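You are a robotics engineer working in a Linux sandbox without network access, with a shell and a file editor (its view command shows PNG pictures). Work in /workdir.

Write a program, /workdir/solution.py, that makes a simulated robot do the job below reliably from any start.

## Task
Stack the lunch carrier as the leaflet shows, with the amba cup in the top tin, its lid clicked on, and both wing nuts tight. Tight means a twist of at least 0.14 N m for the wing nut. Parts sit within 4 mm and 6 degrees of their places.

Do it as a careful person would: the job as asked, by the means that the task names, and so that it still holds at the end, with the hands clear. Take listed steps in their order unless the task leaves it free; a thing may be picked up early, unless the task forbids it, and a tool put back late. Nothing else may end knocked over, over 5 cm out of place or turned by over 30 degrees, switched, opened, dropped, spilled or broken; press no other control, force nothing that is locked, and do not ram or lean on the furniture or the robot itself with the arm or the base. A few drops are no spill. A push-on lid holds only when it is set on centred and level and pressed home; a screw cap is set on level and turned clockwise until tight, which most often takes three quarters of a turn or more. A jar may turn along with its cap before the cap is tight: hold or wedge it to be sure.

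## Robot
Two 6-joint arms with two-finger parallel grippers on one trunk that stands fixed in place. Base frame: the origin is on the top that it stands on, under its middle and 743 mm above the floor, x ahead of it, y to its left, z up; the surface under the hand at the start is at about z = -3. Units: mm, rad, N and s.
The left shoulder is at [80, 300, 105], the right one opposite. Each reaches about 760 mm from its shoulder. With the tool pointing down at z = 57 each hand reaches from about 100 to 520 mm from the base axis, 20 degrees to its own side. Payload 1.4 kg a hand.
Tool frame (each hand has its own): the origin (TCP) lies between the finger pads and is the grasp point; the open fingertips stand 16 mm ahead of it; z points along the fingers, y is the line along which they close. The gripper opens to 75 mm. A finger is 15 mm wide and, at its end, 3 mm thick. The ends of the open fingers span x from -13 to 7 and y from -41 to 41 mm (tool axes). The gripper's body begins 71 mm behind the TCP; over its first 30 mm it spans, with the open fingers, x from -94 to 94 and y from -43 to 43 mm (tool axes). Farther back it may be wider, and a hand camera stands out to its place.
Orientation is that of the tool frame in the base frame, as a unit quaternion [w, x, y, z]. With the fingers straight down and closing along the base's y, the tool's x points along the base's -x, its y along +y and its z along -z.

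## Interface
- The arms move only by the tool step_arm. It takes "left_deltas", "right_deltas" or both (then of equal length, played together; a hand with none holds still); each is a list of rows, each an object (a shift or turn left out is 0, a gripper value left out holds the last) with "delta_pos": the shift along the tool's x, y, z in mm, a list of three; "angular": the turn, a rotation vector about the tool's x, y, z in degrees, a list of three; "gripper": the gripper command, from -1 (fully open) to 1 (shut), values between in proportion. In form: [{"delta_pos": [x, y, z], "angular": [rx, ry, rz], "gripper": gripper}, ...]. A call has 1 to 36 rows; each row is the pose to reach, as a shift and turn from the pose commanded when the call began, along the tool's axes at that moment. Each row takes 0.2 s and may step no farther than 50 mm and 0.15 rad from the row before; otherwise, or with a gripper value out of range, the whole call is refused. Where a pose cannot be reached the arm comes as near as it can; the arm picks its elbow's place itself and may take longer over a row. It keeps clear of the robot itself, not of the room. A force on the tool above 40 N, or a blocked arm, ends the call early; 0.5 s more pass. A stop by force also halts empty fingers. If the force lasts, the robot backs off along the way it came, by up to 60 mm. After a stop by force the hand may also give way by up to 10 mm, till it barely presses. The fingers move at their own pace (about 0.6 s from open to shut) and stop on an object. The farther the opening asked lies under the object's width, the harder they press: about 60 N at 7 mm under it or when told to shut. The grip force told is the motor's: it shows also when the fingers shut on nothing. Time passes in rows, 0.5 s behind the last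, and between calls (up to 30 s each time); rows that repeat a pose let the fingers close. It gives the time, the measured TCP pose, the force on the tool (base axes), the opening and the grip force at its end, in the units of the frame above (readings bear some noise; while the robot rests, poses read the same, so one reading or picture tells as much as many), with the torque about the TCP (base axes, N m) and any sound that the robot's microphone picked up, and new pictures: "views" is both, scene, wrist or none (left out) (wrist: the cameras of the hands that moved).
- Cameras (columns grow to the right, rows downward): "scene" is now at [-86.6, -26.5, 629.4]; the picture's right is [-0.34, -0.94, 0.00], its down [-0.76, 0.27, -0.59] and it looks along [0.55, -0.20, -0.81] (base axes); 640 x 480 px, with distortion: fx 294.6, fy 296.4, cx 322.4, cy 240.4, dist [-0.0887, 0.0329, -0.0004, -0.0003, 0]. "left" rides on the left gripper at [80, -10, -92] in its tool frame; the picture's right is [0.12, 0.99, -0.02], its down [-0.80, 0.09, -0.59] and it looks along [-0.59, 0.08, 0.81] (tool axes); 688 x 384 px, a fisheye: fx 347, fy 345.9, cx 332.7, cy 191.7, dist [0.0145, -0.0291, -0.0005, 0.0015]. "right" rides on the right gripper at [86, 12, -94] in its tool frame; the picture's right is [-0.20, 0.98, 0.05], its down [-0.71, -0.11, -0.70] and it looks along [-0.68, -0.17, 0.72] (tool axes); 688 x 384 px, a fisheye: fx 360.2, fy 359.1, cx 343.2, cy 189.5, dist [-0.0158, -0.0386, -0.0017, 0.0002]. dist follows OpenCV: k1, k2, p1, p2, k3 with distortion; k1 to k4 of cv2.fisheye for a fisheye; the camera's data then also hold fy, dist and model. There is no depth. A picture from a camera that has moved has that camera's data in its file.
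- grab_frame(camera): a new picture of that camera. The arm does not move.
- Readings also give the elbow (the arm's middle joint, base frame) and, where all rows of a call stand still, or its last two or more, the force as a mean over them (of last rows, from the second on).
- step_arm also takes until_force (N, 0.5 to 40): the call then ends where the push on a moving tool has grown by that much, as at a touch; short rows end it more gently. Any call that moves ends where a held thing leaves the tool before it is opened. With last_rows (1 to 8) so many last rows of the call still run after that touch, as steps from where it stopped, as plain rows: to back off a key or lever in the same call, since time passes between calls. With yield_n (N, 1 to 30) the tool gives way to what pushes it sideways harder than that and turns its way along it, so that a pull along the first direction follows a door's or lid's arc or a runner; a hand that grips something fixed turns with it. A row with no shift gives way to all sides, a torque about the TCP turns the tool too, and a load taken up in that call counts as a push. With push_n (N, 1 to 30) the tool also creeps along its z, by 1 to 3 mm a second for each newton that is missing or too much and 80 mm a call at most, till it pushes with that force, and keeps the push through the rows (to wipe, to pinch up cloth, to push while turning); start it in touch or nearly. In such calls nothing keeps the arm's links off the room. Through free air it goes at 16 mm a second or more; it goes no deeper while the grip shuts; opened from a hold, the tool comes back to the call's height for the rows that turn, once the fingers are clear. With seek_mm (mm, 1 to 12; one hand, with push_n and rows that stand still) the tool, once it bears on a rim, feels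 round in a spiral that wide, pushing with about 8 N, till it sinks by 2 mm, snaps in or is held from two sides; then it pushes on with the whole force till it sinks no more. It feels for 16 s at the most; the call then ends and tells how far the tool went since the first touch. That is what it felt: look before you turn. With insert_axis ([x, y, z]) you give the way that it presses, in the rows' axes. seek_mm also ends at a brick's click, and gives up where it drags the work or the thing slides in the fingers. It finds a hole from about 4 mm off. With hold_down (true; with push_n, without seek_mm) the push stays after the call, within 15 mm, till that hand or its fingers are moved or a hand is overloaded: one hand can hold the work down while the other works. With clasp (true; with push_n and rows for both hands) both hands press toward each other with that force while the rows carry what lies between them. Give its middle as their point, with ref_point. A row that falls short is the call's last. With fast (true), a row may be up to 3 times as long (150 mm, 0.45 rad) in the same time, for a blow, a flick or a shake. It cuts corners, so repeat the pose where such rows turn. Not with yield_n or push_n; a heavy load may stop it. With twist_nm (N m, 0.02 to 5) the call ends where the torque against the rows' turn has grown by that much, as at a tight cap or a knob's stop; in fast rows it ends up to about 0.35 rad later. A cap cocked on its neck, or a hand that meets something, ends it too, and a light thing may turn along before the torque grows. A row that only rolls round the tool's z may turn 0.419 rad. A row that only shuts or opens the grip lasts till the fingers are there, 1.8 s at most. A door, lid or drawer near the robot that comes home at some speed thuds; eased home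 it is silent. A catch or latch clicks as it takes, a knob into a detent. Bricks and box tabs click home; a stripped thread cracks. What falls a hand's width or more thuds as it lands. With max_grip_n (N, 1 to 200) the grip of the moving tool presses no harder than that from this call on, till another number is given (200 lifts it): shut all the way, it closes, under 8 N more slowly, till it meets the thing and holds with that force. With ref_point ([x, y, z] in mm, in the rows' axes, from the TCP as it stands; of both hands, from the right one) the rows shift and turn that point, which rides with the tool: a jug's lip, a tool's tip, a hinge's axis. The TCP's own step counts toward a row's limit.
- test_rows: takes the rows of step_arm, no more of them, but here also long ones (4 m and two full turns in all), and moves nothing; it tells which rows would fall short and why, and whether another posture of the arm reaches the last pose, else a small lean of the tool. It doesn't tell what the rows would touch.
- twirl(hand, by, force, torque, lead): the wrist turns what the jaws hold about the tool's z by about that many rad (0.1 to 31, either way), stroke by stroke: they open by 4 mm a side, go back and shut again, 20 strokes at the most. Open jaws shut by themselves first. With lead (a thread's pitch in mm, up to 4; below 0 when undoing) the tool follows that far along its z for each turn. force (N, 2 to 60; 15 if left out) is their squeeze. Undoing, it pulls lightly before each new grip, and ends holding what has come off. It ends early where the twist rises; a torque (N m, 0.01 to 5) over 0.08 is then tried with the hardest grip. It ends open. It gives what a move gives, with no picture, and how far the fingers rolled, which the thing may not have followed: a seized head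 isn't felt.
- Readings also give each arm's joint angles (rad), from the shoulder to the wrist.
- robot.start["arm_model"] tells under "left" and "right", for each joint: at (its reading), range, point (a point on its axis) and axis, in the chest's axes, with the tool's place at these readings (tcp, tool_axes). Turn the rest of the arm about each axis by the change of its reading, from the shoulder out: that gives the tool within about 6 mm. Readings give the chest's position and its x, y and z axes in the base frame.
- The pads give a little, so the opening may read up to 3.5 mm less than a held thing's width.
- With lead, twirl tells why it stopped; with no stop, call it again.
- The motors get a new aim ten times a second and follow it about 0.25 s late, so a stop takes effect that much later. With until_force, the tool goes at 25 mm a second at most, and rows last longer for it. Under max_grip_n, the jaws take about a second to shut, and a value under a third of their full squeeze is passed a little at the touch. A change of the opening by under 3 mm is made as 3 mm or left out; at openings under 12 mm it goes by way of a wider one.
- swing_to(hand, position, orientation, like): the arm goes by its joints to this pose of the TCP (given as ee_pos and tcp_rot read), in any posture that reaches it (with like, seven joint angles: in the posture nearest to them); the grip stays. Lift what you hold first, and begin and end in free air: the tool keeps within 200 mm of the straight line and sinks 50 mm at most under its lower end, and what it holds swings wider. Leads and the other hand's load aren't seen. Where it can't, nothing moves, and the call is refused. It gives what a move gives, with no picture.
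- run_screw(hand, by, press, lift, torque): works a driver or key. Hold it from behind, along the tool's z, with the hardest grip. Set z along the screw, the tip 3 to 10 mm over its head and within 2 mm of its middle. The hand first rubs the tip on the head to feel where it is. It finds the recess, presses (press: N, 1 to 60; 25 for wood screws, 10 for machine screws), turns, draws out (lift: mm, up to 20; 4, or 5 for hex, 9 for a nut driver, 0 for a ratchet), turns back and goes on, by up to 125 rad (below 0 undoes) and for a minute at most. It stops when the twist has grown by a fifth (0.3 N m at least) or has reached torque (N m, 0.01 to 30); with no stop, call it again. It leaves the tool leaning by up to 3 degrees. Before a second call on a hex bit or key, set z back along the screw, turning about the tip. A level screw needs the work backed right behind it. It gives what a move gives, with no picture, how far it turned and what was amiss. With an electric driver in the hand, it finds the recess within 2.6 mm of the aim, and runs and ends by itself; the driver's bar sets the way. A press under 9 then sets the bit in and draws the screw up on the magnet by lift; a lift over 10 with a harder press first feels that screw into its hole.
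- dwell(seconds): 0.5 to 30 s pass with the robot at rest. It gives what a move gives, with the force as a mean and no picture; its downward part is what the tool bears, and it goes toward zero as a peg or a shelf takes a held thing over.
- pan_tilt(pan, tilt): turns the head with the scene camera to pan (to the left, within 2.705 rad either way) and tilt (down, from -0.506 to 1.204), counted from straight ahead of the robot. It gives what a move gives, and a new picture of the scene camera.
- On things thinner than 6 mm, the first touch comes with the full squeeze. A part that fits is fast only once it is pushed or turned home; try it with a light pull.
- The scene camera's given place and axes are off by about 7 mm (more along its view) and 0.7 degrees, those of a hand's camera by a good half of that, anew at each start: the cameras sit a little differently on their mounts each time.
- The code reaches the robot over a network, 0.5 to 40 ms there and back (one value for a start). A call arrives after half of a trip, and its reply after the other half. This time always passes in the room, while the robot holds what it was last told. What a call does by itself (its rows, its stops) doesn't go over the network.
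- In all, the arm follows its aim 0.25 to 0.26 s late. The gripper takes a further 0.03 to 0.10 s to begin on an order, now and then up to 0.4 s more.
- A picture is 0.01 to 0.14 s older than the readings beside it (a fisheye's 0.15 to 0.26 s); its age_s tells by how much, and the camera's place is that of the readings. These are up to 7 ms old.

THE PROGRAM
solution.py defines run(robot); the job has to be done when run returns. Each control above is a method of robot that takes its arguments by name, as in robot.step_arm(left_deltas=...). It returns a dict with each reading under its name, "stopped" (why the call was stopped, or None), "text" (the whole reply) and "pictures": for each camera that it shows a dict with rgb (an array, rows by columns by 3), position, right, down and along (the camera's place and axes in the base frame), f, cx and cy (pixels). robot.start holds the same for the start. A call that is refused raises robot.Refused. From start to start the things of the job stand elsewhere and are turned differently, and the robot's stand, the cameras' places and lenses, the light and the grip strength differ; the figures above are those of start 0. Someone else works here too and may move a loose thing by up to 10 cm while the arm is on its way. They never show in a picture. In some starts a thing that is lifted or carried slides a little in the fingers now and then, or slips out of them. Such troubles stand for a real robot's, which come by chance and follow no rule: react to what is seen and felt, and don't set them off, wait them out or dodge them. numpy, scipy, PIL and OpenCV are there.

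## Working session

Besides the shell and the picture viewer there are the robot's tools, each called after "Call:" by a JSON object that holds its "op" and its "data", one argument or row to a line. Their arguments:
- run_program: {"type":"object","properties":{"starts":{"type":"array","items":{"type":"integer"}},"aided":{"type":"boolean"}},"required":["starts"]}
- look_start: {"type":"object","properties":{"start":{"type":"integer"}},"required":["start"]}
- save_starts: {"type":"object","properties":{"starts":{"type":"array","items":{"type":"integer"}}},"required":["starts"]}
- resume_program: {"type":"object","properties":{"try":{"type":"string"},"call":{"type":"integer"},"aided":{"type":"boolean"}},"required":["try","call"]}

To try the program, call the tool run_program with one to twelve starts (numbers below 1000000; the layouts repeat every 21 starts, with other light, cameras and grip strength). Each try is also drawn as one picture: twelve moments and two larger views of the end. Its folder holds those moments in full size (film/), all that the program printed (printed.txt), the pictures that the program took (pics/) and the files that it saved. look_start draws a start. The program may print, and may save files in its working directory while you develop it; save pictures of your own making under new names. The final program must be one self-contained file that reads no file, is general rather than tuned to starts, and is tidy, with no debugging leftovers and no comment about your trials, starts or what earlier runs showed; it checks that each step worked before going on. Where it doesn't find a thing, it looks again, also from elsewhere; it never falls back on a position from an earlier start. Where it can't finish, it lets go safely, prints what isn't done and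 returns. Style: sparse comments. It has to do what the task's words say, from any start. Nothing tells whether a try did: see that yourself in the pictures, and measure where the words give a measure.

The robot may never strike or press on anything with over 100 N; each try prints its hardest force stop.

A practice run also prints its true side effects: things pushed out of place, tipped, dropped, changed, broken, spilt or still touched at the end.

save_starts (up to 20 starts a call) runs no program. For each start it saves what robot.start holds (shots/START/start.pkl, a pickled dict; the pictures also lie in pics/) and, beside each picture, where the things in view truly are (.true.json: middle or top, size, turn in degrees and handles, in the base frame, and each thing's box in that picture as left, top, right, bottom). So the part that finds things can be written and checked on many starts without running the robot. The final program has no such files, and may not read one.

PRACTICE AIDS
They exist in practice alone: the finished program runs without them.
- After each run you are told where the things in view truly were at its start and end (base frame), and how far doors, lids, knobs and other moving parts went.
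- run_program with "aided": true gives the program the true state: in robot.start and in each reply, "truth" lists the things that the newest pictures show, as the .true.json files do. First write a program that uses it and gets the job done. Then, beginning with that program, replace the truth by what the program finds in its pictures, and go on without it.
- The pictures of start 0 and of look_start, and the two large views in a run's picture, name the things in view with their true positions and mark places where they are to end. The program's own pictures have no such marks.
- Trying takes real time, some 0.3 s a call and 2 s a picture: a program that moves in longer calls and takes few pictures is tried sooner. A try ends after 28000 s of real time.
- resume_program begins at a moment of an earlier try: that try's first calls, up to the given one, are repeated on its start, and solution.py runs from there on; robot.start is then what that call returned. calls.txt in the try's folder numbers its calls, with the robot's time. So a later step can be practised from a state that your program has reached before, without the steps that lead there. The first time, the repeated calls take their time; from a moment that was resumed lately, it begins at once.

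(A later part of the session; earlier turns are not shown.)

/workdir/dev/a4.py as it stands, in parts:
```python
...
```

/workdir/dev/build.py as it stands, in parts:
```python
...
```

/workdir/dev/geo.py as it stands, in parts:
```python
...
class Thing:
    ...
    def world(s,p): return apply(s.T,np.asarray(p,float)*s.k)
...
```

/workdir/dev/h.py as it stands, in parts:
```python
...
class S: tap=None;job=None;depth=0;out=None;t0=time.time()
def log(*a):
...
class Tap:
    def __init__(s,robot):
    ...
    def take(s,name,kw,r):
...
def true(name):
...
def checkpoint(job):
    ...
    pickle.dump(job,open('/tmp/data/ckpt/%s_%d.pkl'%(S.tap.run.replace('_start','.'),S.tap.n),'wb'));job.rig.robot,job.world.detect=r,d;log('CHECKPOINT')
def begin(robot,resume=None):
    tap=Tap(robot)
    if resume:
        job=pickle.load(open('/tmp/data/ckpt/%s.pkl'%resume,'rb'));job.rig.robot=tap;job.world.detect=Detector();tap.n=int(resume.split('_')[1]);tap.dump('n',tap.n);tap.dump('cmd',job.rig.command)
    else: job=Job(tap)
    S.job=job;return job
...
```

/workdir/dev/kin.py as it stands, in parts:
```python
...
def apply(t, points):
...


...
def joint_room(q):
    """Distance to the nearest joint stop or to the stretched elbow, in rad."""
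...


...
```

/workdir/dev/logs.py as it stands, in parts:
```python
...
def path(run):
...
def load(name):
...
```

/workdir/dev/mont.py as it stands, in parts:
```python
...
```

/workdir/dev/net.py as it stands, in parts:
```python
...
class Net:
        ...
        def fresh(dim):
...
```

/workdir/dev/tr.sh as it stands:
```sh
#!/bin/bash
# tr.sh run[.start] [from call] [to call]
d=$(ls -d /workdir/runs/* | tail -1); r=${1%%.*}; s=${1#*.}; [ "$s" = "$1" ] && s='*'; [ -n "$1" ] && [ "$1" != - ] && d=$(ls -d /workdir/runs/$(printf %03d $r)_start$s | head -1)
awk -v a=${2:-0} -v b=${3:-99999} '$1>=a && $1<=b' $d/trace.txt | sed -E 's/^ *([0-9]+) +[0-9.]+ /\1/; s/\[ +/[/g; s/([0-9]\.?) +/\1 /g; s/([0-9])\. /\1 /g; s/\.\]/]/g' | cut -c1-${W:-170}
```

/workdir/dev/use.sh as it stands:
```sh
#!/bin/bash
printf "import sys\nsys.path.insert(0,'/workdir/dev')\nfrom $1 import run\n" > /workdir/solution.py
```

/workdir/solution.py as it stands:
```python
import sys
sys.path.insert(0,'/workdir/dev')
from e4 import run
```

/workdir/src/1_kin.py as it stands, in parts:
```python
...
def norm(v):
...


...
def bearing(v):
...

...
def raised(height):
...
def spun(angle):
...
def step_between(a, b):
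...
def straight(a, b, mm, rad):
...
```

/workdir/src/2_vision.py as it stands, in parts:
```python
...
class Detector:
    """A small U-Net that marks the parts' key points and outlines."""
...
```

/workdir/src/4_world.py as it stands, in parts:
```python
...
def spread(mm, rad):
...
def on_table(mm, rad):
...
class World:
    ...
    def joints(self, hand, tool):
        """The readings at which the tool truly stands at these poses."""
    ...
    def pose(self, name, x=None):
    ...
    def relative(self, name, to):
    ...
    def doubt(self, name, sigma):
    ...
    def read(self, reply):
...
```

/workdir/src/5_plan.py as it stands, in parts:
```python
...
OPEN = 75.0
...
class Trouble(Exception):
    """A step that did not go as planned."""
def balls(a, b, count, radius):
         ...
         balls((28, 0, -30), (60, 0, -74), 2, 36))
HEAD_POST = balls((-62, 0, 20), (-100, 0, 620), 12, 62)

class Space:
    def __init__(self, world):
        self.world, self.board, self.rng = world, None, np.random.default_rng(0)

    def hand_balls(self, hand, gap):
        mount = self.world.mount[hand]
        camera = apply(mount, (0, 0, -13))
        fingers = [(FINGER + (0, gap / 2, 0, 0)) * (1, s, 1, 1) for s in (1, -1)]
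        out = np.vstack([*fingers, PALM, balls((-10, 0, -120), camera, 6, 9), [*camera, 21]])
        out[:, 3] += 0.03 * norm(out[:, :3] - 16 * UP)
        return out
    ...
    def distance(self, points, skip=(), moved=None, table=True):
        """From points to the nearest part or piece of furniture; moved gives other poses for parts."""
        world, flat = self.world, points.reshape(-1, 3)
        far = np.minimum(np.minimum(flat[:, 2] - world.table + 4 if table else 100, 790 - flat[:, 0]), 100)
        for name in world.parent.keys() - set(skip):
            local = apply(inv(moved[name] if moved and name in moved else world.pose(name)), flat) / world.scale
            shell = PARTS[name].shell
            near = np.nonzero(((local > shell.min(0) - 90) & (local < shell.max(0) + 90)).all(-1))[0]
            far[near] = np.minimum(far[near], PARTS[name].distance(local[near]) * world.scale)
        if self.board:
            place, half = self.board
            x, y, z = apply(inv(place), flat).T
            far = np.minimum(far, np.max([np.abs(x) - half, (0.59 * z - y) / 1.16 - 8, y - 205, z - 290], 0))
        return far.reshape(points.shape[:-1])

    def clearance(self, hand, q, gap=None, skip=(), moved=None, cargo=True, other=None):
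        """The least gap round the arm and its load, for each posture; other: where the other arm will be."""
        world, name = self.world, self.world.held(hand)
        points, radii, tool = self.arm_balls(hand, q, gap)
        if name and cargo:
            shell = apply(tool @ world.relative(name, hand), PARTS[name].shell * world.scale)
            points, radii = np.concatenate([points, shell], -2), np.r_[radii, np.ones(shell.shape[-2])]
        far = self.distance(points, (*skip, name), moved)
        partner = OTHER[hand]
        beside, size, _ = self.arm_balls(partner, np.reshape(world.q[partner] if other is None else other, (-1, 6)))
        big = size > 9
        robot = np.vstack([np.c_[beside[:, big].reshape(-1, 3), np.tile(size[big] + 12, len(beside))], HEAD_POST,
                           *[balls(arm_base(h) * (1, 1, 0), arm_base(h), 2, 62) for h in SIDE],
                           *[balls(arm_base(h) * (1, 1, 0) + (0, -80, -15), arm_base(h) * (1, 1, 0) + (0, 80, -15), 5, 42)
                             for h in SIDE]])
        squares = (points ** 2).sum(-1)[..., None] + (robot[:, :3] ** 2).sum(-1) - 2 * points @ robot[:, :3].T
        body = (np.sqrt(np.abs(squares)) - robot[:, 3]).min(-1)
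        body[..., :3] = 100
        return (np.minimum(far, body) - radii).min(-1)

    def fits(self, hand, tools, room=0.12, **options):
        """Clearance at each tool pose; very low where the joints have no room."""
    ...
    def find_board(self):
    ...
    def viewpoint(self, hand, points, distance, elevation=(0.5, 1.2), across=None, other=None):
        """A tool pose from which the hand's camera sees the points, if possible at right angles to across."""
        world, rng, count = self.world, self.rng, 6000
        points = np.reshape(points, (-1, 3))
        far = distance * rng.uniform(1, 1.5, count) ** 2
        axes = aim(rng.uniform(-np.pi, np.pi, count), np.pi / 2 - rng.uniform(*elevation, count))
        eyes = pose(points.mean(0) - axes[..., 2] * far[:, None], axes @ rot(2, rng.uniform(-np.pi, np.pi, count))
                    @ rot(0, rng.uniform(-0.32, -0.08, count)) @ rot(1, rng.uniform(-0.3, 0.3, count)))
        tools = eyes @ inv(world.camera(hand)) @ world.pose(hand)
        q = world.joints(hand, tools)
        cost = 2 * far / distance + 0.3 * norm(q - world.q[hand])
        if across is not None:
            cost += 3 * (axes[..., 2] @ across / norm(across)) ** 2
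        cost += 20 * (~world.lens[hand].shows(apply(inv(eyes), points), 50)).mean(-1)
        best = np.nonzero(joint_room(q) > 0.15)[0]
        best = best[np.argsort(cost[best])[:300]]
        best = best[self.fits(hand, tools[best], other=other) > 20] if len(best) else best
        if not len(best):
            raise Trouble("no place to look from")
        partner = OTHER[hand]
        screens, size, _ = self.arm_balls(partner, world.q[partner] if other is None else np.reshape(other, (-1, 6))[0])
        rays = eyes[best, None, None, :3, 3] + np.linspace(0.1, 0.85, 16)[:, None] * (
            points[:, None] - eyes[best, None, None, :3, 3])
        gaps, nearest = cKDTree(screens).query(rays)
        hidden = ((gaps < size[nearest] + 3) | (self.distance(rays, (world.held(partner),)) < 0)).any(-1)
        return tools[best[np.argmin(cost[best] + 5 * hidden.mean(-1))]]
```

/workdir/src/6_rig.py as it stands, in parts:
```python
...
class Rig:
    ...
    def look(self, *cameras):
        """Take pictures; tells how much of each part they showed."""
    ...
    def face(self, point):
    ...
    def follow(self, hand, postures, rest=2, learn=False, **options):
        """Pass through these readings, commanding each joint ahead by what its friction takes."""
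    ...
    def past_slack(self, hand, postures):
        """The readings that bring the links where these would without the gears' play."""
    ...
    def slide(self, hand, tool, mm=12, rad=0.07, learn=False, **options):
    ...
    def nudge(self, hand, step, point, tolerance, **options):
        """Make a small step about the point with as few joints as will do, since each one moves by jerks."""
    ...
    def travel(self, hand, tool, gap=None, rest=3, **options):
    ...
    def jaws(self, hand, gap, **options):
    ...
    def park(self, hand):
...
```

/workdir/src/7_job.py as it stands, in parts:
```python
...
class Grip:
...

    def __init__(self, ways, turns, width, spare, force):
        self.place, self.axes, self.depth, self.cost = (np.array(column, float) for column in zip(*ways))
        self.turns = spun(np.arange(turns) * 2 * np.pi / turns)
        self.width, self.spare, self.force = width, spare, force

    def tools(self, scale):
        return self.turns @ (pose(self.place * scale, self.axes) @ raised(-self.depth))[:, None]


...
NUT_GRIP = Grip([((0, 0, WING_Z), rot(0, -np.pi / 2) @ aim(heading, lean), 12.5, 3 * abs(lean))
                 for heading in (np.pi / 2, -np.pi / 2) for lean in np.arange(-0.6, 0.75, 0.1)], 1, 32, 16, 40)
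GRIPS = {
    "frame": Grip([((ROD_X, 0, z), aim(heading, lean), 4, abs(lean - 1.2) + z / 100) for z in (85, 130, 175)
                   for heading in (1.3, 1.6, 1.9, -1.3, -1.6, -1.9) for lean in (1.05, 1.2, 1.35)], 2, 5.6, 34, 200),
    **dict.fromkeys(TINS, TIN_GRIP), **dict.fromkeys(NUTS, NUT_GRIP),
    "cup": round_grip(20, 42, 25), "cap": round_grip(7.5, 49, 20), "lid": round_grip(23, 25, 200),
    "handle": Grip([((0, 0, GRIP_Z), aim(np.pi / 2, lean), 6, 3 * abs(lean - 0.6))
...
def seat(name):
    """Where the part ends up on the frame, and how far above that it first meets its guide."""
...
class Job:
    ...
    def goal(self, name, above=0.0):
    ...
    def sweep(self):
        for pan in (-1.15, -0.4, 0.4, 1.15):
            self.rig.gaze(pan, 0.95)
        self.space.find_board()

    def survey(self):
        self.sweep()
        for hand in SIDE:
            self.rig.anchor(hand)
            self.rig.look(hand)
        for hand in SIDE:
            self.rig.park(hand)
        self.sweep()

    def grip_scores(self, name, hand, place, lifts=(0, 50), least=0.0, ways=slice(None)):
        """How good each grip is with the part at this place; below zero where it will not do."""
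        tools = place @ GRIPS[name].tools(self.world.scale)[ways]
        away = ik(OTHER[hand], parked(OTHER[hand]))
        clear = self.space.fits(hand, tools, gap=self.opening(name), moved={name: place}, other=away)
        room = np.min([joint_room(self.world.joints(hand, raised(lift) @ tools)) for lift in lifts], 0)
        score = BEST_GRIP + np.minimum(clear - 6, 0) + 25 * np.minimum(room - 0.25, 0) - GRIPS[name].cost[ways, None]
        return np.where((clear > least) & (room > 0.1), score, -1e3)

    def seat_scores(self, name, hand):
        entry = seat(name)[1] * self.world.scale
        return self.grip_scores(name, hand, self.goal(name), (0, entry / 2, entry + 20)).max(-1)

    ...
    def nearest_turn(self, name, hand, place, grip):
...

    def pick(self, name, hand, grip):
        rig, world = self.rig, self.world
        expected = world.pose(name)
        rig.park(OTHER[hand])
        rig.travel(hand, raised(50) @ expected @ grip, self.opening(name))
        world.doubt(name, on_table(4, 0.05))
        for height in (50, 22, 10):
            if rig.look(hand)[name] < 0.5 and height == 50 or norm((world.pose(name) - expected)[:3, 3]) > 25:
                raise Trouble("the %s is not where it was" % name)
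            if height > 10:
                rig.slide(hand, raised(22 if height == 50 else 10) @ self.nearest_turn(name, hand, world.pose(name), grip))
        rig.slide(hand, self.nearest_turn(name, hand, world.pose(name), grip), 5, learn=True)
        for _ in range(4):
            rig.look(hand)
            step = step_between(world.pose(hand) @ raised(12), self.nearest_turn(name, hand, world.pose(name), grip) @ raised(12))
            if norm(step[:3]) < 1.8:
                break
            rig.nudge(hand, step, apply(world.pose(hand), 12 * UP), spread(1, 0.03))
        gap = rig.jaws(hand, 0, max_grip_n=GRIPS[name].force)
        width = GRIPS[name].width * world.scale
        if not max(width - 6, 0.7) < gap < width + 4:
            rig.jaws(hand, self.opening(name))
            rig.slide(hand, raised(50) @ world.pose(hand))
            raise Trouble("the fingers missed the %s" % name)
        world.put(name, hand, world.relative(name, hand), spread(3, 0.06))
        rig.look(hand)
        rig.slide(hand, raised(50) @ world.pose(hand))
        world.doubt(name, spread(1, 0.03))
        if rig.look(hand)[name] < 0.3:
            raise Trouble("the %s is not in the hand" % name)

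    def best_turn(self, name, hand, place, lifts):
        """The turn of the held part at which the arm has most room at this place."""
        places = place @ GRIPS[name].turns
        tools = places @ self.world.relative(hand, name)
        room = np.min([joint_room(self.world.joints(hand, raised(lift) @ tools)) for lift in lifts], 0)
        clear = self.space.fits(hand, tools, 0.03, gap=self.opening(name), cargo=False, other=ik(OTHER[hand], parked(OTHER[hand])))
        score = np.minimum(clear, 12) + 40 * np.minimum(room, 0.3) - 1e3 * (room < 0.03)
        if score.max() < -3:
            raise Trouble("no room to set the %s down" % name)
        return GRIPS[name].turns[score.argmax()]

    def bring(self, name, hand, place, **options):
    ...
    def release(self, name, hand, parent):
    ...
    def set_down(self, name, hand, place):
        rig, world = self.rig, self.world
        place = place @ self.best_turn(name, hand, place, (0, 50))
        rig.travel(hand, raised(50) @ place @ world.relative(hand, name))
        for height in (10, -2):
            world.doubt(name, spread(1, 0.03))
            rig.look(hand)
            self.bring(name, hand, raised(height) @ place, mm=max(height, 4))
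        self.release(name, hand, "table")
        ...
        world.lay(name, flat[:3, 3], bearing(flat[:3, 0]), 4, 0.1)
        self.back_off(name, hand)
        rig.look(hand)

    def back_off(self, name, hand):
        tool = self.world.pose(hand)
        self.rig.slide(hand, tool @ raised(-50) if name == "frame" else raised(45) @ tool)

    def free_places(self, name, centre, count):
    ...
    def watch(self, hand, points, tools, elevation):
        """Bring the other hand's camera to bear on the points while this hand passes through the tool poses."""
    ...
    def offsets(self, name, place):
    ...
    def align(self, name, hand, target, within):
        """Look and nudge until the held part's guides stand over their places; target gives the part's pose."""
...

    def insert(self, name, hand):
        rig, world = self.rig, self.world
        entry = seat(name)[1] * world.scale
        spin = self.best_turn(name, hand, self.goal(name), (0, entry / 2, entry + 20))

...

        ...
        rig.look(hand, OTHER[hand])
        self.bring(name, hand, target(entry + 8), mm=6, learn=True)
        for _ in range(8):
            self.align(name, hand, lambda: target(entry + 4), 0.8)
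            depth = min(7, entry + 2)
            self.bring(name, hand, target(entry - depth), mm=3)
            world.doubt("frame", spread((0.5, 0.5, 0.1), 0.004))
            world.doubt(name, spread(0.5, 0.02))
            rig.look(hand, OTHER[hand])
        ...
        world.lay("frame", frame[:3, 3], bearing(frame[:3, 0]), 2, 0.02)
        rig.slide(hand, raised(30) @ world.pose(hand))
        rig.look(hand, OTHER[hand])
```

```bash
cd /workdir; python3 - <<'E'
p='src/5_plan.py';s=open(p).read()
s=s.replace('''HEAD_POST = balls((-62, 0, 20), (-100, 0, 620), 12, 62)''','''TRUNK = np.vstack([balls((-62, 0, 20), (-90, 0, 620), 12, 70), balls((0, 0, 105), (0, 0, 150), 2, 50)]
                  + [balls((60, y, 10), (60, y, 105), 2, 66) for y in (300, -300)]
                  + [balls((x, y - 75, -5), (x, y + 75, -5), 5, 40) for x in (45, 75) for y in (300, -300)])''')
a=s.index("        robot = np.vstack([np.c_[beside");b=s.index("        squares =")
s=s[:a]+"        robot = np.vstack([np.c_[beside[:, big].reshape(-1, 3), np.tile(size[big] + 20, len(beside))], TRUNK])\n"+s[b:]
s=s.replace('''        far = np.minimum(np.minimum(flat[:, 2] - world.table + 4 if table else 100, 790 - flat[:, 0]), 100)
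''','''        x, y, z = flat.T
        beyond = np.maximum(np.min([y - self.sides[0], self.sides[1] - y], 0), z - 300)
        far = np.minimum(np.min([z - world.table + (4 if table else 100), 790 - x, beyond], 0), 100)
''')
s=s.replace('''        self.world, self.board, self.rng = world, None, np.random.default_rng(0)
''','''        self.world, self.board, self.rng = world, None, np.random.default_rng(0)
        self.sides = -640.0, 640.0

    def widen(self):
        """Other work may stand beyond the stretch of table on which the parts lie."""
        across = np.array([self.world.pose(name)[1, 3] for name in self.world.parent])
        self.sides = min([self.sides[0], *(across - 110)]), max([self.sides[1], *(across + 110)])
''')
open(p,'w').write(s)
p='src/7_job.py';s=open(p).read()
s=s.replace('''        self.space.find_board()
''','''        self.space.find_board()
        self.space.widen()
''')
s=s.replace('''        self.rig.slide(hand, tool @ raised(-50) if name == "frame" else raised(45) @ tool)
''','''        path = straight(tool, tool @ raised(-40) if name == "frame" else raised(40) @ tool, 5, 1)
        count = np.argmin([*(joint_room(self.world.joints(hand, path)) > 0), False])
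        if count:
            self.rig.slide(hand, path[count - 1])
''')
s=s.replace('''        rig.slide(hand, raised(30) @ world.pose(hand))
''','''        self.back_off(name, hand)
''')
s=s.replace('''        if rig.look(hand)[name] < 0.3:
            raise Trouble("the %s is not in the hand" % name)
''','''        rig.look(hand)
''')
open(p,'w').write(s)
p='dev/h.py';s=open(p).read()
s=s.replace("job.world.detect=Detector();","job.world.detect=Detector();fresh(job,tap);")
s=s.replace("def begin(","""def fresh(job,tap):
    class R: start=pickle.load(open('/workdir/shots/0/start.pkl','rb'))
    new=Job(R)
    for a,b in((job,new),(job.rig,new.rig),(job.space,new.space),(job.world,new.world)):
        for k,v in vars(b).items(): vars(a).setdefault(k,v)
    job.space.widen()
def begin(""")
open(p,'w').write(s)
E
cat > dev/e3.py <<'E'
from h import *
@guarded
def run(robot):
    S.oracle=1;job=begin(robot,'017.4_302');w=job.world
    for name in ('cup','cap'):
        S.focus=(name,'frame')
        hand=job.take(name);job.rig.face(w.pose('frame')[:3,3]);checkpoint(job)
        job.insert(name,hand);checkpoint(job)
        print(name,true(name),true('frame'))
E
cd dev; python3 build.py; ./use.sh e3
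```

```text
372896
```

Call:
{"op": "resume_program", "data": {
  "try": "017_start4",
  "call": 302,
  "aided": true
}}

```text
start 4: the program ran to its end; ended at 307 s after 3 calls; force stops 0; side effects: none; picture: runs/019_start4/film.png
truly, at the start (base frame, mm): carrier frame middle [243.0, 218.0, 98.0], turned -26.0 degrees; red stew tin middle [672.0, 532.0, 14.0], turned -119.0 degrees; green dolma tin middle [520.0, 343.0, 14.0], turned 128.0 degrees; blue rice tin middle [170.0, -13.0, 14.0], turned -148.0 degrees; cream salad tin middle [413.0, -9.0, 14.0], turned -107.0 degrees; amba cup middle [87.0, -165.0, 5.0], turned -62.0 degrees; steel carrier lid middle [401.0, 709.0, 6.0], turned 1.0 degrees; carrier handle middle [337.0, 514.0, 16.0], turned 99.0 degrees; yellow cup lid middle [284.0, -120.0, -4.0], turned -102.0 degrees; wing nut middle [334.0, -278.0, -2.0], turned 161.0 degrees; wing nut middle [255.0, -240.0, -2.0], turned 175.0 degrees; peg block middle [449.0, -218.0, 13.0], turned -151.0 degrees
truly, at the end (base frame, mm): carrier frame middle [260.0, -27.0, 98.0], turned -165.0 degrees; red stew tin middle [253.0, -34.0, 51.0], turned 13.0 degrees; green dolma tin middle [368.0, 142.0, 14.0], turned 5.0 degrees; blue rice tin middle [131.0, 6.0, 14.0], turned -148.0 degrees; amba cup middle [87.0, -165.0, 5.0], turned -62.0 degrees; steel carrier lid middle [401.0, 709.0, 6.0], turned 1.0 degrees; carrier handle middle [337.0, 514.0, 16.0], turned 99.0 degrees; yellow cup lid middle [284.0, -120.0, -4.0], turned -102.0 degrees; wing nut middle [334.0, -278.0, -2.0], turned 161.0 degrees; wing nut middle [255.0, -240.0, -2.0], turned 175.0 degrees; myrtle sprig middle [134.0, -801.0, 101.0], turned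 -104.0 degrees; peg block middle [449.0, -218.0, 13.0], turned -151.0 degrees; myrtle sprig middle [113.0, -884.0, 101.0], turned -104.0 degrees; red candle middle [-12.0, -767.0, 47.0], turned -104.0 degrees
  File "/workdir/dev/sol.py", line 1175, in take
  File "/workdir/dev/h.py", line 55, in g
  File "/workdir/dev/sol.py", line 1074, in pick
sol.Trouble: the cup is not where it was
calls 305 cpu 1 real 244
```

```bash
/workdir/dev/tr.sh | grep -v see | head -100
```

```text
302take cup
302.best_grip cup {}
302 -> (left,T[0 5 29]/89)
302.pick cup left T[0 5 29]/89
302..park right
302...travel right T[250 -480 230]/137 rest=1
303..travel left T[90 -161 71]/56 58.2
305..TROUBLE the cup is not where it was
```

```bash
cd /workdir; python3 - <<'E'
p='src/7_job.py';s=open(p).read()
s=s.replace('''    def __init__(self, ways, turns, width, spare, force):''','''    def __init__(self, ways, turns, width, spare, force, seat_turns=None):''')
s=s.replace('''        self.turns = spun(np.arange(turns) * 2 * np.pi / turns)
''','''        self.turns, self.seat_turns = (spun(np.arange(n) * 2 * np.pi / n) for n in (turns, seat_turns or turns))
''')
s=s.replace('''    def tools(self, scale):
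        return self.turns @ (''','''    def tools(self, scale, seated=False):
        return (self.seat_turns if seated else self.turns) @ (''')
s=s.replace("1, 32, 16, 40)","1, 32, 16, 40, 36)")
s=s.replace('''lifts=(0, 50), least=0.0, ways=slice(None)):''','''lifts=(0, 50), seated=False):''')
s=s.replace("GRIPS[name].tools(self.world.scale)[ways]","GRIPS[name].tools(self.world.scale, seated)").replace("cost[ways, None]","cost[:, None]").replace("(clear > least)","(clear > 0)")
s=s.replace("(0, entry / 2, entry + 20)).max(-1)","(0, entry / 2, entry + 20), True).max(-1)")
s=s.replace('''    def best_turn(self, name, hand, place, lifts):''','''    def best_turn(self, name, hand, place, turns, lifts):''').replace("places = place @ GRIPS[name].turns\n        tools = places @ self","tools = place @ turns @ self").replace("return GRIPS[name].turns[score.argmax()]","return turns[score.argmax()]")
s=s.replace("self.best_turn(name, hand, place, (0, 50))","self.best_turn(name, hand, place, GRIPS[name].turns, (0, 50))")
s=s.replace('''    def insert(self, name, hand):
        rig, world = self.rig, self.world
        entry = seat(name)[1] * world.scale
        spin = self.best_turn(name, hand, self.goal(name), (0''','''    def present(self, name, hand):
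        """Hold the part just over its guides, in view of both hands. Gives its pose at any height over the seat."""
        rig, world = self.rig, self.world
        entry = seat(name)[1] * world.scale
        spin = self.best_turn(name, hand, self.goal(name), GRIPS[name].seat_turns, (0''')
s=s.replace('''        self.bring(name, hand, target(entry + 8), mm=6, learn=True)
''','''        self.bring(name, hand, target(entry + 8), mm=6, learn=True)
        return target

    def insert(self, name, hand):
        rig, world = self.rig, self.world
        target, entry = self.present(name, hand), seat(name)[1] * world.scale
''')
open(p,'w').write(s)
E
cat > dev/e5.py <<'E'
from h import *
@guarded
def run(robot):
    S.oracle=1;job=begin(robot);w=job.world;rig=job.rig
    job.survey();name=min(NUTS,key=lambda n:norm(job.goal(n)[:2,3]-(60,-300)));S.focus=(name,'frame')
    hand=job.take(name);rig.face(w.pose('frame')[:3,3]);checkpoint(job)
    target=job.present(name,hand)
    job.align(name,hand,lambda:target(5),.6);checkpoint(job)
    def tell(x):
        w.doubt(name,spread(.5,.03));w.doubt('frame',spread(.5,.004));rig.look(hand,OTHER[hand]);log('TELL',x,true(name),true('frame'),job.offsets(name,target(2)),rig.reply[hand+'_contact_force'])
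    for z in(2,0,-2,-4): job.bring(name,hand,target(z),mm=2);tell(z)
    checkpoint(job)
    for a in(-.2,-.4,-.6): job.bring(name,hand,target(-4)@spun(a),mm=2);tell(a)
    job.release(name,hand,'frame');tell('released');job.back_off(name,hand);tell('away');checkpoint(job)
E
cd dev; python3 build.py; ./use.sh e5
```

```text
373296
```

Call:
{"op": "run_program", "data": {
  "starts": [21,5],
  "aided": true
}}

```text
start 21: the program ran to its end; ended at 67 s after 56 calls; force stops 0; side effects: tiffin nut1 is still touched; picture: runs/020_start21/film.png
truly, at the start (base frame, mm): carrier frame middle [389.0, -166.0, 101.0], turned -27.0 degrees; red stew tin middle [453.0, 50.0, 19.0], turned -103.0 degrees; green dolma tin middle [294.0, 18.0, 19.0], turned -83.0 degrees; blue rice tin middle [502.0, 197.0, 19.0], turned 94.0 degrees; cream salad tin middle [173.0, 193.0, 19.0], turned -84.0 degrees; amba cup middle [149.0, -530.0, 10.0], turned -32.0 degrees; steel carrier lid middle [401.0, -368.0, 11.0], turned 169.0 degrees; carrier handle middle [221.0, -268.0, 21.0], turned -104.0 degrees; yellow cup lid middle [210.0, -634.0, 2.0], turned -6.0 degrees; wing nut middle [268.0, -481.0, 3.0], turned 62.0 degrees; wing nut middle [320.0, -497.0, 3.0], turned -64.0 degrees; peg block middle [418.0, -512.0, 18.0], turned -112.0 degrees; lunch carrier leaflet middle [637.0, -207.0, 132.0], turned -85.0 degrees
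truly, at the end (base frame, mm): carrier frame middle [389.0, -162.0, 101.0], turned -32.0 degrees; red stew tin middle [453.0, 50.0, 19.0], turned -103.0 degrees; green dolma tin middle [294.0, 18.0, 19.0], turned -83.0 degrees; blue rice tin middle [502.0, 197.0, 19.0], turned 94.0 degrees; cream salad tin middle [173.0, 193.0, 19.0], turned -84.0 degrees; amba cup middle [149.0, -530.0, 10.0], turned -32.0 degrees; steel carrier lid middle [401.0, -368.0, 11.0], turned 169.0 degrees; carrier handle middle [221.0, -268.0, 21.0], turned -104.0 degrees; yellow cup lid middle [210.0, -634.0, 2.0], turned -6.0 degrees; wing nut middle [268.0, -481.0, 3.0], turned 62.0 degrees; wing nut middle [337.0, -129.0, 213.0], turned 66.0 degrees; lunch carrier leaflet middle [637.0, -207.0, 132.0], turned -85.0 degrees; peg block middle [418.0, -512.0, 18.0], turned -112.0 degrees
  File "/workdir/dev/sol.py", line 1107, in bring
  File "/workdir/dev/h.py", line 55, in g
  File "/workdir/dev/sol.py", line 924, in slide
sol.Trouble: out of reach
calls 56 cpu 7 real 82

start 5: the program ran to its end; ended at 78 s after 81 calls; force stops 0; side effects: none; picture: runs/020_start5/film.png
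truly, at the start (base frame, mm): carrier frame middle [409.0, 74.0, 101.0], turned 157.0 degrees; red stew tin middle [209.0, 331.0, 16.0], turned -90.0 degrees; green dolma tin middle [404.0, -112.0, 16.0], turned 85.0 degrees; blue rice tin middle [212.0, 165.0, 16.0], turned 27.0 degrees; cream salad tin middle [384.0, 457.0, 16.0], turned -68.0 degrees; amba cup middle [546.0, -292.0, 7.0], turned 160.0 degrees; steel carrier lid middle [450.0, 240.0, 8.0], turned -126.0 degrees; carrier handle middle [546.0, 439.0, 19.0], turned -155.0 degrees; yellow cup lid middle [377.0, -378.0, -2.0], turned -106.0 degrees; wing nut middle [281.0, -230.0, 0.0], turned 149.0 degrees; wing nut middle [546.0, -192.0, 0.0], turned 106.0 degrees; peg block middle [478.0, -265.0, 15.0], turned -113.0 degrees; lunch carrier leaflet middle [626.0, 66.0, 126.0], turned -87.0 degrees
truly, at the end (base frame, mm): carrier frame middle [401.0, 80.0, 101.0], turned 153.0 degrees; red stew tin middle [209.0, 331.0, 16.0], turned -90.0 degrees; green dolma tin middle [409.0, -117.0, 16.0], turned 83.0 degrees; blue rice tin middle [212.0, 165.0, 16.0], turned 27.0 degrees; cream salad tin middle [384.0, 457.0, 16.0], turned -68.0 degrees; amba cup middle [546.0, -292.0, 7.0], turned 160.0 degrees; steel carrier lid middle [450.0, 240.0, 8.0], turned -126.0 degrees; carrier handle middle [546.0, 439.0, 19.0], turned -155.0 degrees; yellow cup lid middle [377.0, -378.0, -2.0], turned -106.0 degrees; wing nut middle [343.0, 110.0, 211.0], turned 121.0 degrees; wing nut middle [546.0, -192.0, 0.0], turned 106.0 degrees; lunch carrier leaflet middle [626.0, 66.0, 126.0], turned -87.0 degrees
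calls 81 cpu 9 real 106
```

```bash
/workdir/dev/tr.sh 20.21 15 | grep -v "see" | head -70
```

```text
16..slide right T[313 -501 37]/26
18..slide right T[313 -501 25]/25
20..slide right T[313 -501 15]/25 5 learn=True
22..jaws right 0 max_grip_n=40
23.. -> 28.9
24..slide right T[313 -501 65]/26
26 -> right
26face [388.5 -166.2 -2.8]
26.gaze -0.43 0.838
27CHECKPOINT
27present second nut right
27.best_turn second nut right T[332 -138 202]/-26 A(36, 4, 4) (0,0.937,21.9)
27 -> T[0 0 0]/119
27.travel right T[320 -137 239]/-174
29.watch right [[332.4 -138.1 204.1]] A(4, 4, 4) (0.25,0.7)
29..travel left T[332 -56 206]/166 75
32.slide right T[317 -137 226]/-167 mm=6 learn=True
33 -> fn
33align second nut right fn 0.6
35.nudge right [-0.7 0.4 -5.5 0 0 0 ] [334 -138.1 212.5] [0.5 0.5 1.5 0 0 0.2]
38CHECKPOINT
38slide right T[317 -137 218]/-168 mm=2
41TELL 2 [([268.0, -481.0, 3.0], 62.0, 90), ([335.0, -137.0, 214.0], 92.0, 5)] [([389.0, -166.0, 101.0], -27.0, 0)] [[1.7 0.6 1.3]] [-1.2, -2.1, -2.0]
41slide right T[316 -136 216]/-164 mm=2
44TELL 0 [([268.0, -481.0, 3.0], 62.0, 90), ([334.0, -136.0, 214.0], 93.0, 5)] [([389.0, -166.0, 101.0], -27.0, 0)] [[1.1 0.8 1.3]] [1.2, 2.7, 2.0]
44slide right T[315 -136 214]/-163 mm=2
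47TELL -2 [([268.0, -481.0, 3.0], 62.0, 90), ([334.0, -136.0, 214.0], 93.0, 5)] [([389.0, -166.0, 101.0], -27.0, 0)] [[1.5 0.8 1.4]] [0.4, -0.5, 3.1]
47slide right T[315 -136 212]/-160 mm=2
50TELL -4 [([268.0, -481.0, 3.0], 62.0, 90), ([335.0, -135.0, 214.0], 92.0, 5)] [([390.0, -166.0, 101.0], -28.0, 0)] [[1.7 0.7 1.4]] [0.5, -3.6, 0.3]
50CHECKPOINT
50slide right T[317 -132 212]/-174 mm=2
53TELL -0.2 [([268.0, -481.0, 3.0], 62.0, 90), ([337.0, -131.0, 214.0], 81.0, 4)] [([389.0, -164.0, 101.0], -31.0, 0)] [[2.3 0.8 1.4]] [1.1, -3.2, 0.2]
53slide right T[319 -124 213]/166 mm=2
56TELL -0.4 [([268.0, -481.0, 3.0], 62.0, 90), ([337.0, -129.0, 213.0], 66.0, 3)] [([389.0, -162.0, 101.0], -32.0, 0)] [[2.4 1 0.5]] [0.8, -3.5, 1.0]
56slide right T[322 -119 213]/156 mm=2
56.TROUBLE out of reach
```

```bash
cd /workdir/dev; W=220 ./tr.sh 20.5 14 | grep -E "TELL|nudge|!|pick|travel|stage" | head -60; F=nut python3 view.py 20.5 4 zc 52:54 61:63 80:81
```

```text
14.pick nut right T[0 12 14]/109
14..travel right T[284 -226 62]/-121 46.9
22..nudge right [-3.4 -7.6 -2.5 -0.1 -0 0 ] [284.1 -224 1 ] [1 1 1 0 0 0]
24..nudge right [-1.1 -4.9 -4.4 -0.4 0.1 -0 ] [284.9 -221.1 2.4] [1 1 1 0 0 0]
26..nudge right [-2 -2.1 -11.5 0 0 -0.1] [286 -223.6 9.9] [1 1 1 0 0 0]
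28..nudge right [-2.8 -3.3 -8.4 0 0 -0 ] [286.9 -222.3 7 ] [1 1 1 0 0 0]
34.travel right T[343 82 245]/178
35..travel left T[326 159 221]/-153 75
41.nudge right [-7.3 6.5 4.9 0.1 -0 0 ] [356.8 93.3 205 ] [0.5 0.5 1.5 0 0 0.2]
44.nudge right [-7.8 2.4 3.3 0.1 -0 -0 ] [352 100.2 206.7] [0.5 0.5 1.5 0 0 0.2]
47.nudge right [0 1.1 3 0 -0 -0 ] [343.4 101.5 207 ] [0.5 0.5 1.5 0 0 0.2]
50.nudge right [0.8 0.1 1.9 0 -0 -0 ] [342.9 102.6 208.1] [0.5 0.5 1.5 0 0 0.2]
56TELL 2 [([346.0, 103.0, 217.0], 157.0, 16), ([546.0, -192.0, 0.0], 106.0, 90)] [([404.0, 78.0, 101.0], 157.0, 0)] [[1.9 -0.7 1.1]] [3.6, 1.9, 0.7]
59TELL 0 [([346.0, 102.0, 217.0], 156.0, 17), ([546.0, -192.0, 0.0], 106.0, 90)] [([404.0, 78.0, 101.0], 157.0, 0)] [[2.3 -1.5 1 ]] [2.6, -0.8, 1.8]
62TELL -2 [([345.0, 103.0, 217.0], 157.0, 17), ([546.0, -192.0, 0.0], 106.0, 90)] [([404.0, 78.0, 101.0], 156.0, 0)] [[1.6 -0.8 1 ]] [-2.1, -2.6, 3.0]
65TELL -4 [([345.0, 103.0, 217.0], 156.0, 17), ([546.0, -192.0, 0.0], 106.0, 90)] [([404.0, 78.0, 101.0], 156.0, 0)] [[1.5 -0.8 1 ]] [2.7, 0.5, 3.4]
68TELL -0.2 [([345.0, 105.0, 217.0], 145.0, 17), ([546.0, -192.0, 0.0], 106.0, 90)] [([403.0, 79.0, 101.0], 155.0, 0)] [[1.8 0.1 1 ]] [0.1, -2.2, -1.3]
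71TELL -0.4 [([342.0, 107.0, 213.0], 133.0, 14), ([546.0, -192.0, 0.0], 106.0, 90)] [([402.0, 79.0, 101.0], 154.0, 0)] [[-0.9 -0.1 -3 ]] [-2.0, -3.6, -0.7]
74TELL -0.6 [([342.0, 108.0, 213.0], 120.0, 14), ([546.0, -192.0, 0.0], 106.0, 90)] [([401.0, 80.0, 101.0], 153.0, 0)] [[-0.3 -0.4 -3 ]] [-0.8, -5.1, -1.4]
78TELL released [([343.0, 110.0, 211.0], 121.0, 0), ([546.0, -192.0, 0.0], 106.0, 90)] [([401.0, 80.0, 101.0], 153.0, 0)] [[0.4 1.1 -5.1]] [0.4, -0.6, 0.9]
81TELL away [([343.0, 110.0, 211.0], 121.0, 0), ([546.0, -192.0, 0.0], 106.0, 90)] [([401.0, 80.0, 101.0], 153.0, 0)] [[0.2 1 -5.2]] [-0.3, -0.1, -6.2]
```

View /workdir/m1.png

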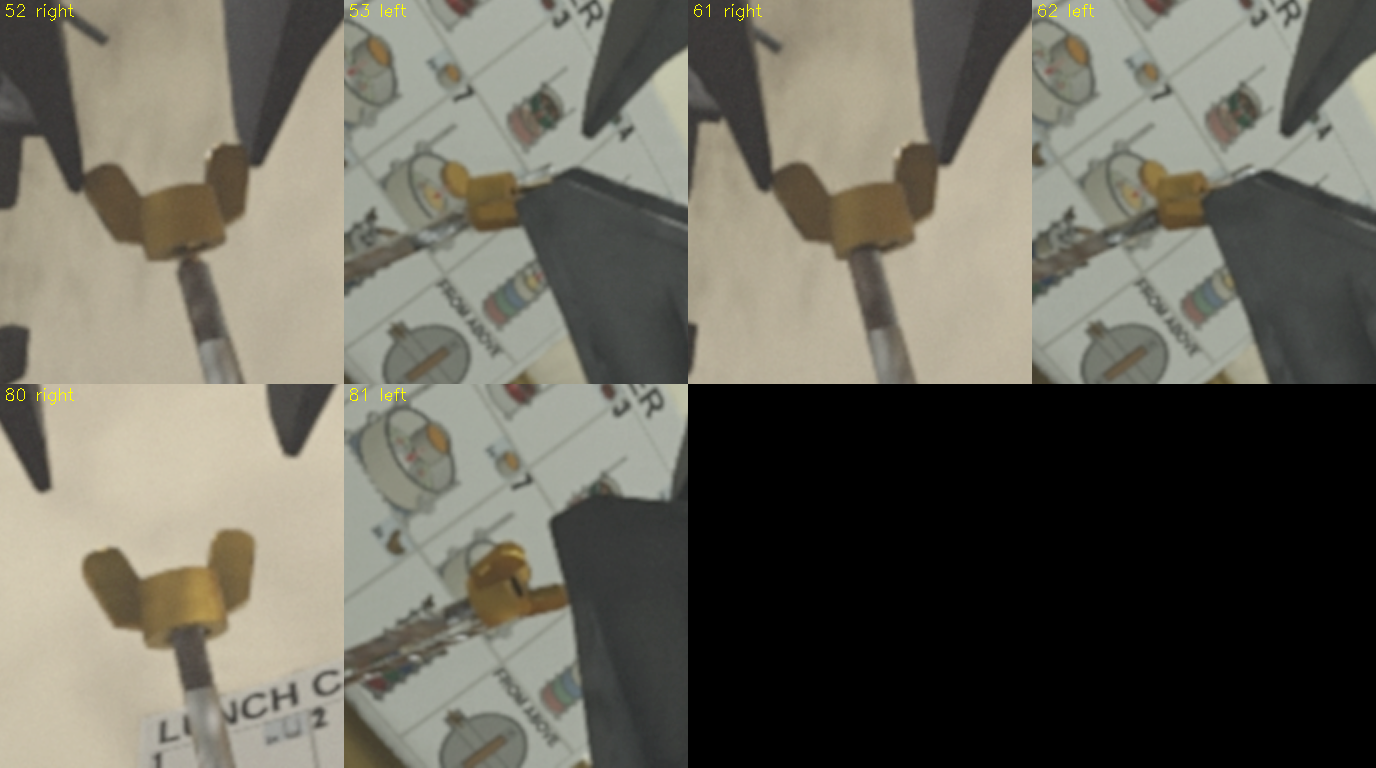

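```bash
cd /workdir; cat >> src/7_job.py <<'E'
    def on_rod(self, name):
        """Take the nut to sit square on its rod, at about the height and turn believed."""
        nut = self.world.relative(name, "frame")
        place = pose((seat(name)[0][0] * self.world.scale, 0, nut[2, 3]), rot(2, bearing(nut[:3, 0])))
        self.world.put(name, "frame", place, spread((0.2, 0.2, 1), (0.01, 0.01, 0.3)))

    def nut_axis(self, name):
        nut = self.world.pose(name)
        return pose(nut[:3, 3], rot(2, bearing(nut[:3, 0])))

    def best_stroke(self, name, hand):
        """The grip, across the wings or the hub, from which the nut can be turned farthest; and how far."""
        headings, leans = -np.arange(72) * np.pi / 36, np.arange(0.4, 0.9, 0.08)[:, None]
        grips = pose(13 * self.world.scale * UP, aim(headings, leans)) @ raised(-9)
        clear = self.space.fits(hand, self.nut_axis(name) @ grips, 0.07, gap=44, skip=(name,), cargo=False) > 1
        reach = np.cumprod([np.roll(clear, -i, 1) for i in range(24)], 0).sum(0) * (np.arange(72) % 18 == 0)
        best = np.unravel_index((reach - 3 * leans).argmax(), reach.shape)
        return grips[best], (reach[best] - 1) * np.pi / 36

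    def stroke(self, name, hand):
        rig, world = self.rig, self.world
        grip, angle = self.best_stroke(name, hand)
        rig.travel(hand, raised(16) @ self.nut_axis(name) @ grip, 44, margin=5)
        rig.look(hand, OTHER[hand])
        self.close_in(hand, lambda: self.nut_axis(name) @ grip, (hand, OTHER[hand]))
        rig.jaws(hand, 0, max_grip_n=200)
        axis = self.nut_axis(name)
        world.put(name, hand, world.relative(name, hand), spread(1.5, 0.1))
        tools = axis @ spun(-np.linspace(0, angle, int(angle / 0.1) + 2)[1:]) @ inv(axis) @ world.pose(hand)
        rig.follow(hand, rig.past_slack(hand, world.joints(hand, tools)))
        rig.follow(hand, world.q[hand][None])
        rig.jaws(hand, 44)
        self.on_rod(name)
        world.doubt("frame", on_table(3, 0.04))
        rig.look(hand, OTHER[hand])
        rig.slide(hand, raised(16) @ world.pose(hand))
E
python3 - <<'E'
p='src/7_job.py';s=open(p).read()
a=s.index("        rig.slide(hand, self.nearest_turn(name, hand, world.pose(name), grip), 5");b=s.index("        gap = rig.jaws(hand, 0")
s=s[:a]+"        self.close_in(hand, lambda: self.nearest_turn(name, hand, world.pose(name), grip), (hand,))\n"+s[b:]
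s=s.replace('''    def pick(self''','''    def close_in(self, hand, target, cameras):
        rig, world = self.rig, self.world
        rig.slide(hand, target(), 5, learn=True)
        for _ in range(4):
            rig.look(*cameras)
            step = step_between(world.pose(hand) @ raised(12), target() @ raised(12))
            if norm(step[:3]) < 1.8:
                break
            rig.nudge(hand, step, apply(world.pose(hand), 12 * UP), spread(1, 0.03))

    def pick(self''')
open(p,'w').write(s)
p='dev/h.py';s=open(p).read();s=s.replace("QUIET={","QUIET={'nut_axis',");open(p,'w').write(s)
E
cat > dev/e6.py <<'E'
from h import *
@guarded
def run(robot):
    S.oracle=1;job=begin(robot,'020.5_81');w=job.world;rig=job.rig;name='nut';S.focus=(name,'frame');hand='right'
    job.on_rod(name);w.doubt('frame',on_table(3,.03));rig.look(hand,OTHER[hand]);print(true(name))
    for i in range(8):
        job.stroke(name,hand);print(true(name)[0],true('frame'))
E
cd dev; python3 build.py; ./use.sh e6
```

```text
375468
```

Call:
{"op": "resume_program", "data": {
  "try": "020_start5",
  "call": 81,
  "aided": true
}}

```text
start 5: the program ran to its end; ended at 79 s after 2 calls; force stops 0; side effects: none; picture: runs/021_start5/film.png
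truly, at the start (base frame, mm): carrier frame middle [409.0, 74.0, 101.0], turned 157.0 degrees; red stew tin middle [209.0, 331.0, 16.0], turned -90.0 degrees; green dolma tin middle [404.0, -112.0, 16.0], turned 85.0 degrees; blue rice tin middle [212.0, 165.0, 16.0], turned 27.0 degrees; cream salad tin middle [384.0, 457.0, 16.0], turned -68.0 degrees; amba cup middle [546.0, -292.0, 7.0], turned 160.0 degrees; steel carrier lid middle [450.0, 240.0, 8.0], turned -126.0 degrees; carrier handle middle [546.0, 439.0, 19.0], turned -155.0 degrees; yellow cup lid middle [377.0, -378.0, -2.0], turned -106.0 degrees; wing nut middle [281.0, -230.0, 0.0], turned 149.0 degrees; wing nut middle [546.0, -192.0, 0.0], turned 106.0 degrees; peg block middle [478.0, -265.0, 15.0], turned -113.0 degrees; lunch carrier leaflet middle [626.0, 66.0, 126.0], turned -87.0 degrees
truly, at the end (base frame, mm): carrier frame middle [401.0, 80.0, 101.0], turned 153.0 degrees; red stew tin middle [209.0, 331.0, 16.0], turned -90.0 degrees; green dolma tin middle [409.0, -117.0, 16.0], turned 83.0 degrees; blue rice tin middle [212.0, 165.0, 16.0], turned 27.0 degrees; cream salad tin middle [384.0, 457.0, 16.0], turned -68.0 degrees; amba cup middle [546.0, -292.0, 7.0], turned 160.0 degrees; steel carrier lid middle [450.0, 240.0, 8.0], turned -126.0 degrees; carrier handle middle [546.0, 439.0, 19.0], turned -155.0 degrees; yellow cup lid middle [377.0, -378.0, -2.0], turned -106.0 degrees; wing nut middle [343.0, 110.0, 211.0], turned 121.0 degrees; wing nut middle [546.0, -192.0, 0.0], turned 106.0 degrees; lunch carrier leaflet middle [626.0, 66.0, 126.0], turned -87.0 degrees
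[([343.0, 110.0, 211.0], 121.0, 0), ([546.0, -192.0, 0.0], 106.0, 90)]
  File "/workdir/dev/h.py", line 55, in g
  File "/workdir/dev/sol.py", line 939, in travel
  File "/workdir/dev/sol.py", line 745, in route
sol.Trouble: out of reach
calls 83 cpu 1 real 62
```

```bash
cd /workdir; cat > dev/e6.py <<'E'
from h import *
@guarded
def run(robot):
    S.oracle=1;job=begin(robot,'020.5_81');w=job.world;rig=job.rig;name='nut';S.focus=(name,'frame');hand='left'
    job.on_rod(name);w.doubt('frame',on_table(3,.03));rig.look(hand,OTHER[hand]);print(true(name))
    rig.park('right');g,a=job.best_stroke(name,hand);ax=job.nut_axis(name)
    T=ax@spun(np.linspace(.8,-a-.3,9))@g;T=T[joint_room(w.joints(hand,T))>0]
    job.watch(hand,ax[None,:3,3],T,(.4,1.))
    for i in range(10):
        job.stroke(name,hand);print(true(name)[0],true('frame'))
E
cd dev; python3 build.py; ./use.sh e6
```

```text
375468
```

Call:
{"op": "resume_program", "data": {
  "try": "020_start5",
  "call": 81,
  "aided": true
}}

```text
start 5: the program ran to its end; ended at 83 s after 3 calls; force stops 0; side effects: none; picture: runs/022_start5/film.png
truly, at the start (base frame, mm): carrier frame middle [409.0, 74.0, 101.0], turned 157.0 degrees; red stew tin middle [209.0, 331.0, 16.0], turned -90.0 degrees; green dolma tin middle [404.0, -112.0, 16.0], turned 85.0 degrees; blue rice tin middle [212.0, 165.0, 16.0], turned 27.0 degrees; cream salad tin middle [384.0, 457.0, 16.0], turned -68.0 degrees; amba cup middle [546.0, -292.0, 7.0], turned 160.0 degrees; steel carrier lid middle [450.0, 240.0, 8.0], turned -126.0 degrees; carrier handle middle [546.0, 439.0, 19.0], turned -155.0 degrees; yellow cup lid middle [377.0, -378.0, -2.0], turned -106.0 degrees; wing nut middle [281.0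, -230.0, 0.0], turned 149.0 degrees; wing nut middle [546.0, -192.0, 0.0], turned 106.0 degrees; peg block middle [478.0, -265.0, 15.0], turned -113.0 degrees; lunch carrier leaflet middle [626.0, 66.0, 126.0], turned -87.0 degrees
truly, at the end (base frame, mm): carrier frame middle [401.0, 80.0, 101.0], turned 153.0 degrees; red stew tin middle [209.0, 331.0, 16.0], turned -90.0 degrees; green dolma tin middle [409.0, -117.0, 16.0], turned 83.0 degrees; blue rice tin middle [212.0, 165.0, 16.0], turned 27.0 degrees; cream salad tin middle [384.0, 457.0, 16.0], turned -68.0 degrees; amba cup middle [546.0, -292.0, 7.0], turned 160.0 degrees; steel carrier lid middle [450.0, 240.0, 8.0], turned -126.0 degrees; carrier handle middle [546.0, 439.0, 19.0], turned -155.0 degrees; yellow cup lid middle [377.0, -378.0, -2.0], turned -106.0 degrees; wing nut middle [343.0, 110.0, 211.0], turned 121.0 degrees; wing nut middle [546.0, -192.0, 0.0], turned 106.0 degrees; lunch carrier leaflet middle [626.0, 66.0, 126.0], turned -87.0 degrees; peg block middle [478.0, -265.0, 15.0], turned -113.0 degrees
[([343.0, 110.0, 211.0], 121.0, 0), ([546.0, -192.0, 0.0], 106.0, 90)]
  File "/workdir/dev/h.py", line 55, in g
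  File "/workdir/dev/sol.py", line 1194, in watch
  File "/workdir/dev/sol.py", line 817, in viewpoint
sol.Trouble: no place to look from
calls 84 cpu 1 real 5
```

```bash
cd /workdir; python3 - <<'E'
p='src/5_plan.py';s=open(p).read()
s=s.replace('''        best = np.nonzero(joint_room(q) > 0.15)[0]
        best = best[np.argsort(cost[best])[:300]]
        best = best[self.fits(hand, tools[best], other=other) > 20] if len(best) else best
        if not len(best):
''','''        within, best = np.nonzero(joint_room(q) > 0.12)[0], []
        for batch in np.array_split(within[np.argsort(cost[within])], 12):
            best += [*batch[self.fits(hand, tools[batch], gap=OPEN, other=other) > 20]]
            if len(best) > 40:
                break
        if not best:
''').replace("self.world, self.rng, 6000","self.world, self.rng, 20000")
open(p,'w').write(s)
E
cd dev; python3 build.py; cat ../train_b.log
```

```text
375551
0.06 step 4377 heat 0.608 curve 0.339 pt 1.88 cv 0.84
0.13 step 9019 heat 0.603 curve 0.333 pt 1.87 cv 0.83
```

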